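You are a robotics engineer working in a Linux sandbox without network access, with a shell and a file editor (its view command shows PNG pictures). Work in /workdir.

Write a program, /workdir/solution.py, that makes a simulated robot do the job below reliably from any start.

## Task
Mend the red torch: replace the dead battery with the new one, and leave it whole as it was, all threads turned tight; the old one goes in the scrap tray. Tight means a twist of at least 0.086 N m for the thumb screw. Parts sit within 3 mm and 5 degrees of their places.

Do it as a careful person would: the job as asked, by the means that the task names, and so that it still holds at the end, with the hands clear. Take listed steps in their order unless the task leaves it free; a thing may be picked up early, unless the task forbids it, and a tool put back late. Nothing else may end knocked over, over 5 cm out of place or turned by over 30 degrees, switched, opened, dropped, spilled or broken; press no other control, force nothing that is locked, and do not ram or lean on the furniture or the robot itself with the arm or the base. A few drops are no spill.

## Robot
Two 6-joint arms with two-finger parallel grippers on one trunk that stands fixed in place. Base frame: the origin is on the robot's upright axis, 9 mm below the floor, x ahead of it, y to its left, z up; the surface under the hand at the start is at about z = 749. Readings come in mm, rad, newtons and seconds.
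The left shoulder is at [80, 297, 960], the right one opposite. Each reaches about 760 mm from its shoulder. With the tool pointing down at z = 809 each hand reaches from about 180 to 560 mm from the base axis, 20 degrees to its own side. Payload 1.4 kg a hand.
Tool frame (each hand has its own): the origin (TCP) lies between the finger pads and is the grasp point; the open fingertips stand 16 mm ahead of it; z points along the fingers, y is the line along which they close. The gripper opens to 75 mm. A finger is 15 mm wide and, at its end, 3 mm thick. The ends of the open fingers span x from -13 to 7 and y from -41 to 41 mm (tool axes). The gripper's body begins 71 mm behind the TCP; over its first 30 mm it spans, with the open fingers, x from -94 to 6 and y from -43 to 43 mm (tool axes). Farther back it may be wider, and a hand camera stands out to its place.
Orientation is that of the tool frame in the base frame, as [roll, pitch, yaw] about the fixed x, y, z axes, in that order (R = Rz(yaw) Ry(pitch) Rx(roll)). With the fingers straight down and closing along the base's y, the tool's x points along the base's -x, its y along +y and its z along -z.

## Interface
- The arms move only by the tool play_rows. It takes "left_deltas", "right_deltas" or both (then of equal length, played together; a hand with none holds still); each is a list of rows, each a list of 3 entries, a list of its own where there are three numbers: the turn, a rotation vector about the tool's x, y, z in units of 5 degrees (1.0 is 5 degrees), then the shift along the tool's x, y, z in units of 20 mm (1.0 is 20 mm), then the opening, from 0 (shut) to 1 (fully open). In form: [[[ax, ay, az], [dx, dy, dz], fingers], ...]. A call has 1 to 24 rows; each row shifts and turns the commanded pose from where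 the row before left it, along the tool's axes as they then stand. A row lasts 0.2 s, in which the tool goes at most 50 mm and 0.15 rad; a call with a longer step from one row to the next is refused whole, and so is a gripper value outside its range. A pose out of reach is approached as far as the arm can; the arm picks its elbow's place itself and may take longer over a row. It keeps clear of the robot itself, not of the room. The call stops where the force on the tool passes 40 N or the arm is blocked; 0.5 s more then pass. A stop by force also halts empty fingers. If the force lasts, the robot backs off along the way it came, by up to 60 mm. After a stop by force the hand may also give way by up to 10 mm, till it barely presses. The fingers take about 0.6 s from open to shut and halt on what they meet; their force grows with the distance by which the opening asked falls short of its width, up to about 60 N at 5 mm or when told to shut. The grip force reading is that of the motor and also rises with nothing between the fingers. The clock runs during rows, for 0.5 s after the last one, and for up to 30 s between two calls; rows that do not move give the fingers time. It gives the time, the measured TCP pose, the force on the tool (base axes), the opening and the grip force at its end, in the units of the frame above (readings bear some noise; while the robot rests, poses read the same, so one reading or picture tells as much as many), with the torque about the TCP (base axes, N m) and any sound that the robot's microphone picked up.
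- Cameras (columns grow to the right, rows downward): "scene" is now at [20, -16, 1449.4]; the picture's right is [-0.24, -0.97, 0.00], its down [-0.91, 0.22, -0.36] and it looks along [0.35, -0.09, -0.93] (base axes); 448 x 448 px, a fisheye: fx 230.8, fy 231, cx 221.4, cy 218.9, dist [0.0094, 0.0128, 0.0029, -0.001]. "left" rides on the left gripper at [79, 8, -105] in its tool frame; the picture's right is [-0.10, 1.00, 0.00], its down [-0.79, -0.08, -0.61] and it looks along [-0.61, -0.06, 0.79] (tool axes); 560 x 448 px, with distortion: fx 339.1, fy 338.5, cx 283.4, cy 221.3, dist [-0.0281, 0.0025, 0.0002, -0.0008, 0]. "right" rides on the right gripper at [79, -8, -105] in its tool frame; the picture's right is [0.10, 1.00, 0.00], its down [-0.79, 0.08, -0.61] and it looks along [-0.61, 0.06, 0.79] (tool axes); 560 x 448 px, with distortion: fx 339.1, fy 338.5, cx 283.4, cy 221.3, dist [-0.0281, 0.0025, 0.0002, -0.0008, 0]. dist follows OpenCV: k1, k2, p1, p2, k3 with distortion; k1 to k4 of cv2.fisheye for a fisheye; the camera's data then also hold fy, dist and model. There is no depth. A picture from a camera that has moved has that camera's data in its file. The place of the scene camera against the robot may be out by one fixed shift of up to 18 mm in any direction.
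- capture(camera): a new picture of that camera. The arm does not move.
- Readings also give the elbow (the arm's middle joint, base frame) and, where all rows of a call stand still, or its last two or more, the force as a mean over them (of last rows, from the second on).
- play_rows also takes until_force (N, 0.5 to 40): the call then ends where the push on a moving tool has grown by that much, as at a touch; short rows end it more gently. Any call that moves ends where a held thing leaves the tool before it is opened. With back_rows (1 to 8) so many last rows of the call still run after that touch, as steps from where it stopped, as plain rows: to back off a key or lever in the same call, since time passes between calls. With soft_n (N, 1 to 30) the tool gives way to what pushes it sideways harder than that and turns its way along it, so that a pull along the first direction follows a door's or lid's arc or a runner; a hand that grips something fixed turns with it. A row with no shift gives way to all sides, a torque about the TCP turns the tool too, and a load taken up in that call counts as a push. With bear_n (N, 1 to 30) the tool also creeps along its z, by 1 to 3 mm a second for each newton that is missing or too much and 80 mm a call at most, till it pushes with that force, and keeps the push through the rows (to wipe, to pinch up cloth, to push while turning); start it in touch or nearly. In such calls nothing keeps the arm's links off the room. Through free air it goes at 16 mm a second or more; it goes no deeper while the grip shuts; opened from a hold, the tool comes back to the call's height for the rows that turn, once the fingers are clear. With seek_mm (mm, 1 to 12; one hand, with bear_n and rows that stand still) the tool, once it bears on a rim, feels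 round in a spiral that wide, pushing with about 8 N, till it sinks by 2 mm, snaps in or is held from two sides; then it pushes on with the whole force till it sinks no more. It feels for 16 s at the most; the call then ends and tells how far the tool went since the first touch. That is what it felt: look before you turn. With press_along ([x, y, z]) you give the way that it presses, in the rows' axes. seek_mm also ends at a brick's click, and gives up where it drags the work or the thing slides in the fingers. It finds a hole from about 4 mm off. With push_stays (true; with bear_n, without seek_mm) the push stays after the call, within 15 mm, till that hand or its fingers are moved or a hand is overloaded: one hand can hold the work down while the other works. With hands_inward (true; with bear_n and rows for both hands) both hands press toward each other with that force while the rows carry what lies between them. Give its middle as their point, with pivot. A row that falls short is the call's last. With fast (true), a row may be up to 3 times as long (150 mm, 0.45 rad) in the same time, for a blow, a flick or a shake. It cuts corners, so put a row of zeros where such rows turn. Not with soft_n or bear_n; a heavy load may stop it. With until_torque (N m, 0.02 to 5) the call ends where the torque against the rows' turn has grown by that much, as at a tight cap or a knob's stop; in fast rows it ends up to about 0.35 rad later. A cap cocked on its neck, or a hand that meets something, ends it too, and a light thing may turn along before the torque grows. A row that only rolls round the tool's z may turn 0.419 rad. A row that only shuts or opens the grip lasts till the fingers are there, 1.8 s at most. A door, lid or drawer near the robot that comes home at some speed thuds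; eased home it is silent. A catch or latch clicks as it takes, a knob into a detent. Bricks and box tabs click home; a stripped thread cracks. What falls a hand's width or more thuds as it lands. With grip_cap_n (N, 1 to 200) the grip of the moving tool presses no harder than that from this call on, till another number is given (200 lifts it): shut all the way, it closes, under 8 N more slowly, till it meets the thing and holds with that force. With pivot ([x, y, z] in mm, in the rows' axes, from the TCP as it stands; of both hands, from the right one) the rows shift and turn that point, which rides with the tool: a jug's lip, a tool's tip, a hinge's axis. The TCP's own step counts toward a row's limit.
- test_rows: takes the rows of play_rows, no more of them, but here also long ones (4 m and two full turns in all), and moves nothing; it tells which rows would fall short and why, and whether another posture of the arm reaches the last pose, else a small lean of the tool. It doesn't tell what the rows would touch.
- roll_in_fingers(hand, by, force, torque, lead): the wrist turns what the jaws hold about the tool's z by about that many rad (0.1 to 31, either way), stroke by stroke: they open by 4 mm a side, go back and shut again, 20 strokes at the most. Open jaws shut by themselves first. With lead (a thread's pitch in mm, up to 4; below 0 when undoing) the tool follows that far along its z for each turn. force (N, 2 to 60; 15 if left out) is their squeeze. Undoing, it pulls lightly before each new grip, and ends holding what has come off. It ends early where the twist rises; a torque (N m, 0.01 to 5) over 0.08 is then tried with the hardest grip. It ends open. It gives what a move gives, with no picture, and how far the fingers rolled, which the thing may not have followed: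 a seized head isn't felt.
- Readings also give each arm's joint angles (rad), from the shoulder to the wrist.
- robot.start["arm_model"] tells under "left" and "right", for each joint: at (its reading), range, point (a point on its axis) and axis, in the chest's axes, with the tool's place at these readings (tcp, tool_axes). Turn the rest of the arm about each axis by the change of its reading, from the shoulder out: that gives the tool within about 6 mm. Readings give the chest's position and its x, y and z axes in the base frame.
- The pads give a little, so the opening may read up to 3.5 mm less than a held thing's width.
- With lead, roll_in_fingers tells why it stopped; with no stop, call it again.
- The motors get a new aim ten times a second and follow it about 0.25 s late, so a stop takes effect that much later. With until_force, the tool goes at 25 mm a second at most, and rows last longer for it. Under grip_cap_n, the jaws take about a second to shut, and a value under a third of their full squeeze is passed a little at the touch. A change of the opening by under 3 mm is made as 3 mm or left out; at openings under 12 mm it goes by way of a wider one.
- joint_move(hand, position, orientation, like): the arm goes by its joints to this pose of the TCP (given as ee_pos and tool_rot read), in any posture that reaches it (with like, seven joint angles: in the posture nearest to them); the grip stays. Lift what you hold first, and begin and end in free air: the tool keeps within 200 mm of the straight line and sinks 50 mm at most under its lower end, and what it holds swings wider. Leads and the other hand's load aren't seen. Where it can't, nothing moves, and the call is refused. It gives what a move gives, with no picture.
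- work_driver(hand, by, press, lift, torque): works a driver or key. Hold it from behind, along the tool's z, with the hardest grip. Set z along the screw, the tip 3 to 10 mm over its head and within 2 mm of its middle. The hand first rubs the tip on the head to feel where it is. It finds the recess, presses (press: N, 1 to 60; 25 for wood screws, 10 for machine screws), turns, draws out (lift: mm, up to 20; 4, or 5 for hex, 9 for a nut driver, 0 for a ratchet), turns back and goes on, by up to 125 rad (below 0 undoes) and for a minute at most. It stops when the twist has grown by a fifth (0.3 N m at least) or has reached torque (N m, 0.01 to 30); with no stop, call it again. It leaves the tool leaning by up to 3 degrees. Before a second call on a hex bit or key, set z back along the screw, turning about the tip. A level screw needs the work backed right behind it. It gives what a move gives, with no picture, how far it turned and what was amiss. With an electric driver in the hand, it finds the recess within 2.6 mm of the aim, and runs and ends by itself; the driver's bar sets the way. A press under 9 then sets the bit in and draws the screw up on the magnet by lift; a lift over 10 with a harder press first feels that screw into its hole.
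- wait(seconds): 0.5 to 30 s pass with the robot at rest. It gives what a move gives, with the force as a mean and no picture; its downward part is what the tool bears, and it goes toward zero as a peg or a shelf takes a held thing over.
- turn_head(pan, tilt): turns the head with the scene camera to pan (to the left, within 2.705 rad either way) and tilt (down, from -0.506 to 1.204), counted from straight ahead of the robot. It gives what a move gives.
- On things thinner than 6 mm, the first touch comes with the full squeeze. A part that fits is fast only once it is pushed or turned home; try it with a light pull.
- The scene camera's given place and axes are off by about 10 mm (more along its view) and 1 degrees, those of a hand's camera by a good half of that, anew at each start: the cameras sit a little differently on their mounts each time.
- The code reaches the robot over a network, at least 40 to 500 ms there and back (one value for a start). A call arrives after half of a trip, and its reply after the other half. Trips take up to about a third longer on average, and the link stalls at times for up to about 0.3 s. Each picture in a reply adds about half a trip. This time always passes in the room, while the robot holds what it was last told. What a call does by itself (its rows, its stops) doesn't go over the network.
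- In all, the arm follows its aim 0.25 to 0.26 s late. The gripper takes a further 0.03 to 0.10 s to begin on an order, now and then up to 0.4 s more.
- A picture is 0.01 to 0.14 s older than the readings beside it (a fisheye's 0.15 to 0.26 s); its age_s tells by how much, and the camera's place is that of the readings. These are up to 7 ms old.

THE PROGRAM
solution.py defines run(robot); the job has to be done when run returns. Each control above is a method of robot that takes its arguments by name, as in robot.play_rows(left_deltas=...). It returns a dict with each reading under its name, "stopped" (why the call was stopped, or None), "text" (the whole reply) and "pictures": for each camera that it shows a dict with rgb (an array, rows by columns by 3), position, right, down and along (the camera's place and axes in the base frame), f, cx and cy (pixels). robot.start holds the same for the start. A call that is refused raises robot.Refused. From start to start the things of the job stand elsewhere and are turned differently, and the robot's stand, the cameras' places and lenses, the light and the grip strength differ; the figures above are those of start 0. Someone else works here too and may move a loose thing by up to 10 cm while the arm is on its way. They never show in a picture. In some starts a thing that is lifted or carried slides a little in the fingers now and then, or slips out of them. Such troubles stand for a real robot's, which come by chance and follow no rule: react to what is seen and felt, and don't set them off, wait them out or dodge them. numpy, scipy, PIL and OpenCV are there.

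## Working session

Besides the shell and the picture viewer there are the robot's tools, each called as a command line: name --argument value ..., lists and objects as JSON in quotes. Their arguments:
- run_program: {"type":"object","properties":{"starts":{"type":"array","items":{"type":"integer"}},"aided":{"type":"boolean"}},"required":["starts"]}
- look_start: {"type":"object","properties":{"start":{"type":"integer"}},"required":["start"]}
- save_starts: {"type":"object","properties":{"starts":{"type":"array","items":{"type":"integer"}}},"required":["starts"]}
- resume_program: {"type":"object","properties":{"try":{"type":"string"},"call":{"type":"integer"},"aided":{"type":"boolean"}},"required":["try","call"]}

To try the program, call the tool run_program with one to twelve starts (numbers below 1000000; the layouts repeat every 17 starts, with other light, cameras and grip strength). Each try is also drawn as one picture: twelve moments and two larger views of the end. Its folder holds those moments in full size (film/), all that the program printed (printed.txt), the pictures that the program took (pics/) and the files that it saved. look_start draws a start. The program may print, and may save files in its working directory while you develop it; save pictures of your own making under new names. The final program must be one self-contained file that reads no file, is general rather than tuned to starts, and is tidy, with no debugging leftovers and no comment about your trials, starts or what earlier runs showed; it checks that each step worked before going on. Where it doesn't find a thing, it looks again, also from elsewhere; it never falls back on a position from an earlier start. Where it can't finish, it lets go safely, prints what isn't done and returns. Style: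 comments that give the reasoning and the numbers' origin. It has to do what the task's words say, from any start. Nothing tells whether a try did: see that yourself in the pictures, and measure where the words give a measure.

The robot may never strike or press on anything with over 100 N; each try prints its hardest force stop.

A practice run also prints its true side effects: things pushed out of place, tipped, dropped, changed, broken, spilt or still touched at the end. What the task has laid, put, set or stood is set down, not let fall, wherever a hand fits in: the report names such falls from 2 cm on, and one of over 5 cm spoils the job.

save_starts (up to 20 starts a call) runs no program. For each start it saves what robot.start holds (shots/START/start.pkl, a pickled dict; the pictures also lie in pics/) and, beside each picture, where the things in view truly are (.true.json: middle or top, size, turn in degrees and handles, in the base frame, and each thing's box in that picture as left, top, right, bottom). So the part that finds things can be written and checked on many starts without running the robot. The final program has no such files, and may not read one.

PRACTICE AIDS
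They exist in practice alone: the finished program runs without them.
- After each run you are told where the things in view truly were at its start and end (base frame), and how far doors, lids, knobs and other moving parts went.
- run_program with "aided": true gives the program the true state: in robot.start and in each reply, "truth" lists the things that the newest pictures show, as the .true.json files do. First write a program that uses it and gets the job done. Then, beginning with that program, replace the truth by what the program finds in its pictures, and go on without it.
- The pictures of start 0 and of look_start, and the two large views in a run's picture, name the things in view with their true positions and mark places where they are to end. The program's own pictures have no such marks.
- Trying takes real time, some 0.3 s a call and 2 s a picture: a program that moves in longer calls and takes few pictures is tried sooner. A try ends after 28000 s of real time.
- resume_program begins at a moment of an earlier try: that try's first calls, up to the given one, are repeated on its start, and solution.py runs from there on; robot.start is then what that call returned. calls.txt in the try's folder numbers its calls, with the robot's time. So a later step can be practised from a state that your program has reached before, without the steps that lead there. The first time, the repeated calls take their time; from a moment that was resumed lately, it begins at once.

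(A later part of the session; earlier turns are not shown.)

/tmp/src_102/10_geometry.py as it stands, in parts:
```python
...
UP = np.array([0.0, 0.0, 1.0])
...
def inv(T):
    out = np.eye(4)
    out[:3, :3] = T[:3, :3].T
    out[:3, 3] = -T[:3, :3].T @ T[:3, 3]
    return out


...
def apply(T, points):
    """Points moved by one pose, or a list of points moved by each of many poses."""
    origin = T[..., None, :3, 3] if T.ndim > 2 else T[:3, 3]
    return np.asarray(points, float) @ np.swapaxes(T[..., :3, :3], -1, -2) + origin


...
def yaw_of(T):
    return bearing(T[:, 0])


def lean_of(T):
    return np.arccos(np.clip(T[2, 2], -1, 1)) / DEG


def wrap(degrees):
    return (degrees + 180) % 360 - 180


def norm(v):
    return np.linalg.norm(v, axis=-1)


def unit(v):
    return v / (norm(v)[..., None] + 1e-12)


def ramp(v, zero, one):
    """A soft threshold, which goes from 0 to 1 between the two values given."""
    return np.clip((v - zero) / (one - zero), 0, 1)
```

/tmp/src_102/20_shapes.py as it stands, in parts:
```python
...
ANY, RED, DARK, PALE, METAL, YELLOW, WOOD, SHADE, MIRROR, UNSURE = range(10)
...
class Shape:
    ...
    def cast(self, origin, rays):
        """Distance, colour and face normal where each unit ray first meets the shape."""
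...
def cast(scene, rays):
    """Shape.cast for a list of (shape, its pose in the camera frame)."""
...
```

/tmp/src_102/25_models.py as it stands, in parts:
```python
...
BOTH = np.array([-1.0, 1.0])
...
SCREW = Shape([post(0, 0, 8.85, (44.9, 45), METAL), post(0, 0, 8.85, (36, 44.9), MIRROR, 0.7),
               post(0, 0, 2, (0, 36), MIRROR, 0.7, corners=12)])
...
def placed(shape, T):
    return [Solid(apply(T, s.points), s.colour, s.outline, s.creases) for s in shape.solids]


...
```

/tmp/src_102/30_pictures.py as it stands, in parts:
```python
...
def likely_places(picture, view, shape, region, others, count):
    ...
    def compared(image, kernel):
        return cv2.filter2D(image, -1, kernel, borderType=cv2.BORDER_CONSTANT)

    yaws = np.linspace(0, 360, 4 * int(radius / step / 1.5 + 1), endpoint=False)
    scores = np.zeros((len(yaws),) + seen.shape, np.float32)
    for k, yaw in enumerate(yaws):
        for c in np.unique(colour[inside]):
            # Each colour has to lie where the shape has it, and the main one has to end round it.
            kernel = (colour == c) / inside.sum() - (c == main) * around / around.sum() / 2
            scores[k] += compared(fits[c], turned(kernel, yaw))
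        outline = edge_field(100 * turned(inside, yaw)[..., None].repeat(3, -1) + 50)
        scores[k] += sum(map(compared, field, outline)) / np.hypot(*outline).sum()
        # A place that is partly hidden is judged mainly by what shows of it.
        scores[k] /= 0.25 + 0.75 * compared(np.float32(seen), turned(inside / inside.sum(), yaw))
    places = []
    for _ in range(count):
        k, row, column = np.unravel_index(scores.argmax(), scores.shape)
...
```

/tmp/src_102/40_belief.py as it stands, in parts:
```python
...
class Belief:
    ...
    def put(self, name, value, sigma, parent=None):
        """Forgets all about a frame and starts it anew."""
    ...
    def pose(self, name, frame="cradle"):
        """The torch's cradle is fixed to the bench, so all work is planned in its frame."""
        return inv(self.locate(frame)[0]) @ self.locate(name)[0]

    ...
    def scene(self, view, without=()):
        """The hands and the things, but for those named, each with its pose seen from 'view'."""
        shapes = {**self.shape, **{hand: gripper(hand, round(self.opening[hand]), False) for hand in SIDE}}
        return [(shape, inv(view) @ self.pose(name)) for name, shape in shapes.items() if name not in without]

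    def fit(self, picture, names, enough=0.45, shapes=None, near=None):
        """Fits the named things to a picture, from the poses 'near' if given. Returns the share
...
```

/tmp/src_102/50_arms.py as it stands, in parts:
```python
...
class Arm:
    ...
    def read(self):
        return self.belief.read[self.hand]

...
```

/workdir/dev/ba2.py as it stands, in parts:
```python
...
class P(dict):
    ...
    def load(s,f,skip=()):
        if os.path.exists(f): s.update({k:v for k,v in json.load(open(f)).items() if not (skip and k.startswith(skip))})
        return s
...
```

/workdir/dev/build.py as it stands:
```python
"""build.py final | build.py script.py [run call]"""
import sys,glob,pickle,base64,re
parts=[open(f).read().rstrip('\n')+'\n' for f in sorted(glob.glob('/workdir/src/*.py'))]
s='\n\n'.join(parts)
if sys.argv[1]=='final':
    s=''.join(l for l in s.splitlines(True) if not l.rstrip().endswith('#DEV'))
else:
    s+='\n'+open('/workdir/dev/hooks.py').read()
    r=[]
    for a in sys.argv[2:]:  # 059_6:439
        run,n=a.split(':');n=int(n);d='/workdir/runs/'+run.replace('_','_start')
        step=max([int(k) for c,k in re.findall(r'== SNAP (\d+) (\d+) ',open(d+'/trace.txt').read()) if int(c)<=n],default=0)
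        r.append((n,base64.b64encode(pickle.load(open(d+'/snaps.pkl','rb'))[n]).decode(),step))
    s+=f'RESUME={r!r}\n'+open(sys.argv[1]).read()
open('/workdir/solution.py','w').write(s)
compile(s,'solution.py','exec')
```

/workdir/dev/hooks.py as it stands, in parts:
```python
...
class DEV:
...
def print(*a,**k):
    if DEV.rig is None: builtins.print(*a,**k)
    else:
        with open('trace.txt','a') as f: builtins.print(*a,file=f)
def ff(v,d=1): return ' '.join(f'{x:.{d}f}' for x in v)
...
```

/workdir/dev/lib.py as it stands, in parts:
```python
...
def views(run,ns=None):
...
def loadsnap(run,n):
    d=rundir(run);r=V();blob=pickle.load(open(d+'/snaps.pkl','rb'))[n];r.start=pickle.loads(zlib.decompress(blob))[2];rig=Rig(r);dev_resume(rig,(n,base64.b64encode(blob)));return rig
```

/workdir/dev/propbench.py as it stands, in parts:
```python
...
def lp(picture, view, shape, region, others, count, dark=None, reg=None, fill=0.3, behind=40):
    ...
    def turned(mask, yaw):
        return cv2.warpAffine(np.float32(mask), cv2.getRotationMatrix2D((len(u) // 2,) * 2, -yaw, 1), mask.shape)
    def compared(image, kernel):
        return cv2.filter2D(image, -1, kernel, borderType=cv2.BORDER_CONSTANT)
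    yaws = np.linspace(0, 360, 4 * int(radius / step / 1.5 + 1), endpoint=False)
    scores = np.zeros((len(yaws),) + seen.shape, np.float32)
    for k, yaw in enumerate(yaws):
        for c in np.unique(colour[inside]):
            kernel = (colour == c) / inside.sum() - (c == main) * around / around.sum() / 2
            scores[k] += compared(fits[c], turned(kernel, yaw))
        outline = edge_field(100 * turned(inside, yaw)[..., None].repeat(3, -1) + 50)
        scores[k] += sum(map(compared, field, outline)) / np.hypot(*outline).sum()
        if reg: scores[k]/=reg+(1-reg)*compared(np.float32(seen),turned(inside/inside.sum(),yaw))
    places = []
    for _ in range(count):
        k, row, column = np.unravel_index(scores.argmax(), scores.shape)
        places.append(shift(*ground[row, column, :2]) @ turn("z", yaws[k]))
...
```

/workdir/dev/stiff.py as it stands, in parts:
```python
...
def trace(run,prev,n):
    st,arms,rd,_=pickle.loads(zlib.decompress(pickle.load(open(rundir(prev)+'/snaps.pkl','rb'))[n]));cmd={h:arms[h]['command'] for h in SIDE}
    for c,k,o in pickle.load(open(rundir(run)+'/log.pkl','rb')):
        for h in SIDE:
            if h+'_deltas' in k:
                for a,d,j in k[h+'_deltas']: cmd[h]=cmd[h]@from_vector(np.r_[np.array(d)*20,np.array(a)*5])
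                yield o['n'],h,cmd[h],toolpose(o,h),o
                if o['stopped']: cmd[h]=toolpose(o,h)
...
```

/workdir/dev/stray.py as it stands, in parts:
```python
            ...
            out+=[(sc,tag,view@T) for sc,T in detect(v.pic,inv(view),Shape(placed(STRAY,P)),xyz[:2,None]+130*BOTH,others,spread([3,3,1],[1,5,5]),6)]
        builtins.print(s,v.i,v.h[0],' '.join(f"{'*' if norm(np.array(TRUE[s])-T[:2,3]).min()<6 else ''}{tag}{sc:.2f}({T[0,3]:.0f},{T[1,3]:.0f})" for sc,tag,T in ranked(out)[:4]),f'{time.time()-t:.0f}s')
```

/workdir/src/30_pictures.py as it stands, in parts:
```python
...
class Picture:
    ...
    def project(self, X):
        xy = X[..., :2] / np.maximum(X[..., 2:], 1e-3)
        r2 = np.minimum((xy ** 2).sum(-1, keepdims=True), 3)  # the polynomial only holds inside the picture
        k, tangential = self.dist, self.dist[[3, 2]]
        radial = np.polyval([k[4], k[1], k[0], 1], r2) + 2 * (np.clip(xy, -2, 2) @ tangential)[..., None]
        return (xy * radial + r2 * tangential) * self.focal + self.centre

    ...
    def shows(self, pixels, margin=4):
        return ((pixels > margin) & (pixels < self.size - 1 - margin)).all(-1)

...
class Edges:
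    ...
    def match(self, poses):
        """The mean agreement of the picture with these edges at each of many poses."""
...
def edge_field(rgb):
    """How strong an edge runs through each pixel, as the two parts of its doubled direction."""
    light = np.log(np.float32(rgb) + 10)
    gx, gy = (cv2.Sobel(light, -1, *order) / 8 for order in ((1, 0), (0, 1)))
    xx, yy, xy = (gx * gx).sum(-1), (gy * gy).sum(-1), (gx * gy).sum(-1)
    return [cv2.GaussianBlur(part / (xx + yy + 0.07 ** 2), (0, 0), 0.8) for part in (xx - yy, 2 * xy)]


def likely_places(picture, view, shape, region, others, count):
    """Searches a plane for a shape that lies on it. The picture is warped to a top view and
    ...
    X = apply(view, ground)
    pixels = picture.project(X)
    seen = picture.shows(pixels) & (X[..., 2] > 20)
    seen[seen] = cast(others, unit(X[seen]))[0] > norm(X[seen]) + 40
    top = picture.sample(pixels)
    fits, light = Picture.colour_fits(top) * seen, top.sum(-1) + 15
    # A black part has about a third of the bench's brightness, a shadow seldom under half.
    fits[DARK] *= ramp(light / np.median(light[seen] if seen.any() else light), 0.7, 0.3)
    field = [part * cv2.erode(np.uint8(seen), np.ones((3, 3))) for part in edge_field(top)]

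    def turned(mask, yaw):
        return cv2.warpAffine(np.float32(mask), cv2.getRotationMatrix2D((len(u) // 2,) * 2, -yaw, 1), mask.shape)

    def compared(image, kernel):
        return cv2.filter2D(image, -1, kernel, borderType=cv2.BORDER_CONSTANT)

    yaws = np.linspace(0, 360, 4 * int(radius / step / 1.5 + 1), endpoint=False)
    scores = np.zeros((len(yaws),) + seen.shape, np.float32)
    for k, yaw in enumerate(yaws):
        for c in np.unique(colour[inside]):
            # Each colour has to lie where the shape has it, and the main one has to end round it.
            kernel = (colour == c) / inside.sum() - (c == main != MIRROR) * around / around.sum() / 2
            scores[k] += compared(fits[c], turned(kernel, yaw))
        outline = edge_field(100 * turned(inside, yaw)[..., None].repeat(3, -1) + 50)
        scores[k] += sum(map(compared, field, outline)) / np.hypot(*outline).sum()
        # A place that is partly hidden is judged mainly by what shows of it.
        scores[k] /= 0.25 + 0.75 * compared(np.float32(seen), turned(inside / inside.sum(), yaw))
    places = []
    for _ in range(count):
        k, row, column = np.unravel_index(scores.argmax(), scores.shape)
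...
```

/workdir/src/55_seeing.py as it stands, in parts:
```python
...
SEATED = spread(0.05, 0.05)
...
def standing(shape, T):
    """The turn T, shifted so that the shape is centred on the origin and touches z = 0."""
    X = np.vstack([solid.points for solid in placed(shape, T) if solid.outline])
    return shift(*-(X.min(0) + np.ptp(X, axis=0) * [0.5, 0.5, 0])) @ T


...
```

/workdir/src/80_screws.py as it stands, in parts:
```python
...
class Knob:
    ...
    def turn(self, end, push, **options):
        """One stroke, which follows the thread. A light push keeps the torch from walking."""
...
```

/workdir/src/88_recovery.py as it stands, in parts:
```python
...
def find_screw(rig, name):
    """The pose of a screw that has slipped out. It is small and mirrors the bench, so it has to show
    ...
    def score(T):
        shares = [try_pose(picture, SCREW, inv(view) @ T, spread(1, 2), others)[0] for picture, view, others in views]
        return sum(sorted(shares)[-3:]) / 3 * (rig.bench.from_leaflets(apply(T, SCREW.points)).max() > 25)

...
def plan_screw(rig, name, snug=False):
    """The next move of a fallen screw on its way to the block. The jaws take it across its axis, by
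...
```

```bash
cd /workdir && cat > /tmp/s9.py <<'E'
exec(open('/workdir/dev/lib.py').read())
import re
DEV.verbose=False
cases=[]
for d in sorted(glob.glob('/workdir/runs/107_*')):
    run='107_'+d.split('start')[1];pics=[];tip=None;mid=None
    for l in open(d+'/trace.txt'):
        m=re.match(r'\s+fit (\d+)[lr]',l)
        if m: n=int(m[1])
        m=re.match(r'\s+spot (\w+ screw) [\d.]+ \[(\S+) (\S+) (\S+) \S+ l(\d+)',l)
        if m: name=m[1];pics.append(n);tip=np.array([float(m[2]),float(m[3])]);lean=int(m[5])
        m=re.match(r'\s+true thumb screw (\S+) (\S+) (\S+)',l)
        if m and pics and float(m[3])<10:
            mid=np.array([float(m[1]),float(m[2])])
            if run=='107_841' and pics[0]>276 and pics[0]<300: tip=np.array([-130,97.]);lean=85
            if 15<norm(mid-tip)<30 and lean<100: cases.append((run,name,pics[:6],mid,np.degrees(np.arctan2(*(mid-tip)[::-1]))))
            pics=[]
        elif 'plan' in l or 'Trying' in l or 'dropped' in l: pics=[]
data=[]
for run,name,pics,mid,yaw in cases:
    for v in views(run,pics):
        b=v.b;b.fit(v.pic,['cradle','block','body','cover','clip']);view=b.pose(v.pic.camera)
        X=apply(inv(view),np.r_[mid,8]);others=b.scene(view,[name])
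        if v.pic.shows(v.pic.project(X),20) and cast(others,unit(X)[None])[0][0]>norm(X): data.append((run,v.i,name,mid,yaw,b.pose(name)[:2,3]))
pickle.dump(data,open('/tmp/screwdata.pkl','wb'));builtins.print(len(cases),len(data))
E
python3 /tmp/s9.py | tail -1
cat > /tmp/s10.py <<'E'
exec(open('/workdir/dev/lib.py').read())
DEV.verbose=False
data=pickle.load(open('/tmp/screwdata.pkl','rb'));ranks=[]
P=standing(SCREW,turn('y',85));shape=Shape(placed(SCREW,P))
for run in sorted({d[0] for d in data}):
    D={d[1]:d for d in data if d[0]==run}
    for v in views(run,list(D)):
        _,_,name,mid,yaw,near=D[v.i]
        b=v.b;b.fit(v.pic,['cradle','block','body','cover','clip']);view=b.pose(v.pic.camera)
        pl=likely_places(v.pic,inv(view),shape,near[:,None]+130*BOTH,b.scene(view,[name]),16)
        ranks.append(next((k for k,T in enumerate(pl) if norm(T[:2,3]-mid)<8 and abs(wrap(yaw_of(T)-yaw))<22),16))
ranks=np.array(ranks);builtins.print(len(ranks),[(k,int((ranks<k).sum())) for k in (1,2,4,8,16)])
E
SRC=/tmp/src_102 python3 - <<'E'
E
python3 /tmp/s10.py | tail -1
```

```text
24 107
107 [(1, 26), (2, 40), (4, 51), (8, 62), (16, 75)]
```

```bash
cd /workdir && try(){ rm -rf /tmp/srcx$1; cp -r src /tmp/srcx$1; python3 - "$1" "$2" <<'E'
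import sys
f=f'/tmp/srcx{sys.argv[1]}/30_pictures.py';s=open(f).read()
s=s.replace("(c == main != MIRROR)","(c == main)")
a="    field = [part * cv2.erode(np.uint8(seen), np.ones((3, 3))) for part in edge_field(top)]\n"
s=s.replace(a,a+"    "+sys.argv[2]+"\n");open(f,'w').write(s)
E
echo "$2: $(SRC=/tmp/srcx$1 python3 /tmp/s10.py | tail -1)"; }
try a "pass" & try b "fits[MIRROR] = np.hypot(*field)" ; wait
try a "fits[MIRROR] = fits[METAL] * ramp(np.abs(np.log(light / cv2.medianBlur(np.uint8(light / 3.1), 15) / 3.1)), 0.03, 0.25)" & try b "fits[MIRROR] = fits[METAL] * ramp(cv2.dilate(light, None) / cv2.erode(light, None), 1.2, 1.8)"; wait
```

```text
pass: 107 [(1, 7), (2, 14), (4, 27), (8, 39), (16, 51)]
fits[MIRROR] = np.hypot(*field): 107 [(1, 6), (2, 14), (4, 27), (8, 41), (16, 58)]
fits[MIRROR] = fits[METAL] * ramp(cv2.dilate(light, None) / cv2.erode(light, None), 1.2, 1.8): 107 [(1, 36), (2, 52), (4, 80), (8, 90), (16, 95)]
fits[MIRROR] = fits[METAL] * ramp(np.abs(np.log(light / cv2.medianBlur(np.uint8(light / 3.1), 15) / 3.1)), 0.03, 0.25): 107 [(1, 37), (2, 56), (4, 75), (8, 87), (16, 92)]
```

```bash
cd /workdir && try(){ rm -rf /tmp/srcx$1; cp -r src /tmp/srcx$1; python3 - "$1" "$2" <<'E'
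import sys
f=f'/tmp/srcx{sys.argv[1]}/30_pictures.py';s=open(f).read()
s=s.replace("(c == main != MIRROR)","(c == main)")
a="    field = [part * cv2.erode(np.uint8(seen), np.ones((3, 3))) for part in edge_field(top)]\n"
s=s.replace(a,a+"    "+sys.argv[2]+"\n");open(f,'w').write(s)
E
echo "$2: $(SRC=/tmp/srcx$1 python3 /tmp/s10.py | tail -1)"; }
try a "fits[MIRROR] = fits[METAL] * ramp(cv2.dilate(light, None) / cv2.erode(light, None), 1.1, 1.5)" & try b "fits[MIRROR] = cv2.erode(fits[METAL], None) * ramp(cv2.dilate(light, None) / cv2.erode(light, None), 1.1, 1.5)"; wait
try a "fits[MIRROR] = cv2.erode(fits[METAL], None) * ramp(cv2.dilate(light, None) / cv2.erode(light, None), 1.2, 1.8)" & try b "fits[MIRROR] = cv2.erode(fits[METAL], None) * ramp(cv2.morphologyEx(light, cv2.MORPH_CLOSE, np.ones((7,7))) / cv2.morphologyEx(light, cv2.MORPH_OPEN, np.ones((7,7))), 1.1, 1.5)"; wait
```

```text
fits[MIRROR] = fits[METAL] * ramp(cv2.dilate(light, None) / cv2.erode(light, None), 1.1, 1.5): 107 [(1, 36), (2, 54), (4, 78), (8, 92), (16, 97)]
fits[MIRROR] = cv2.erode(fits[METAL], None) * ramp(cv2.dilate(light, None) / cv2.erode(light, None), 1.1, 1.5): 107 [(1, 38), (2, 62), (4, 85), (8, 98), (16, 99)]
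fits[MIRROR] = cv2.erode(fits[METAL], None) * ramp(cv2.dilate(light, None) / cv2.erode(light, None), 1.2, 1.8): 107 [(1, 40), (2, 61), (4, 91), (8, 97), (16, 98)]
fits[MIRROR] = cv2.erode(fits[METAL], None) * ramp(cv2.morphologyEx(light, cv2.MORPH_CLOSE, np.ones((7,7))) / cv2.morphologyEx(light, cv2.MORPH_OPEN, np.ones((7,7))), 1.1, 1.5): 107 [(1, 73), (2, 86), (4, 94), (8, 96), (16, 98)]
```

```bash
cd /workdir && PYTHONPATH=. python3 - <<'E'
from dev.ed import *
sub('30',"(c == main != MIRROR) * around","(c == main) * around")
sub('30',"""    field = [part * cv2.erode(np.uint8(seen)""","""    # A mirror has no colour of its own, but is narrowly streaked with light and dark.
    high, low = (cv2.morphologyEx(light, kind, np.ones((7, 7))) for kind in (cv2.MORPH_CLOSE, cv2.MORPH_OPEN))
    fits[MIRROR] = cv2.erode(fits[METAL], None) * ramp(high / low, 1.1, 1.5)
    field = [part * cv2.erode(np.uint8(seen)""")
sub('88',"SCREW.points)).max() > 25)","SCREW.points)).max() > 40)")
E
cat > /tmp/s6.py <<'E'
exec(open('/workdir/dev/lib.py').read())
C=(('107_841',276,303,'front'),('107_844',503,529,'front'),('107_838',308,354,'front'),('107_847',582,607,'front'),('104_825',254,306,'front'),('104_821',167,208,'rear'),('104_828',219,249,'rear'),('107_847',193,206,'rear'))
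for run,a,z,w in C[int(sys.argv[1])::2]:
    rig=loadsnap(run,a);name=w+' screw';P=rig.belief.pose(name);t=time.time();n=0
    def look_round(rig,around,fallen):
        global n
        for v in views(run,range(a,z+1))[:16]:
            rig.belief.__dict__.update(v.b.__dict__);rig.belief.fit(v.pic,['cradle','block','body','cover','clip']);n+=1
            yield v.pic,P
    DEV.verbose=False
    try:
        T=find_screw(rig,name);rig.belief.put(name,T,SEATED,'cradle')
        builtins.print('##',run,w,n,ff(apply(T,22.5*UP),0),round(lean_of(T)),f'{time.time()-t:.0f}s');t=time.time()
        plan_screw(rig,name);builtins.print(f'##      planned {time.time()-t:.0f}s')
    except Trouble as e: builtins.print('##',run,w,e,f'{time.time()-t:.0f}s')
E
python3 /tmp/s6.py 0 | grep "^##" > /tmp/a0 & python3 /tmp/s6.py 1 | grep "^##" > /tmp/a1; wait; cat /tmp/a0 /tmp/a1
```

```text
## 107_841 front 6 -111 92 8 86 15s
##      planned 2s
## 107_838 front 7 -44 45 8 85 19s
## 107_838 front no hand can take the front screw where it has fallen 5s
## 104_825 front 7 -67 108 8 88 21s
##      planned 2s
## 104_828 rear 6 -140 -5 7 85 18s
##      planned 3s
## 107_844 front the front screw is nowhere in sight 26s
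## 107_847 front 7 -18 43 23 1 19s
##      planned 8s
## 104_821 rear 6 -208 15 8 83 15s
##      planned 3s
## 107_847 rear 3 -128 61 23 176 5s
##      planned 1s
```

```bash
cd /workdir && python3 dev/build.py final && python3 dev/lint.py; wc -l solution.py; awk 'length>120' solution.py | wc -l; grep -n "dev_\|DEV\|truth\|open(" solution.py | head; cp solution.py old/solution_108.py; rm -rf /tmp/src_108; cp -r src /tmp/src_108
```

```text
unused top {'run'}
undefined set()
unused attr set()
2753 lines
2753 solution.py
0
1652:    here, jaws = here @ inv(posture), round(part.width + 10) if snug or seated else wide_open(part)
1706:def wide_open(part):
```

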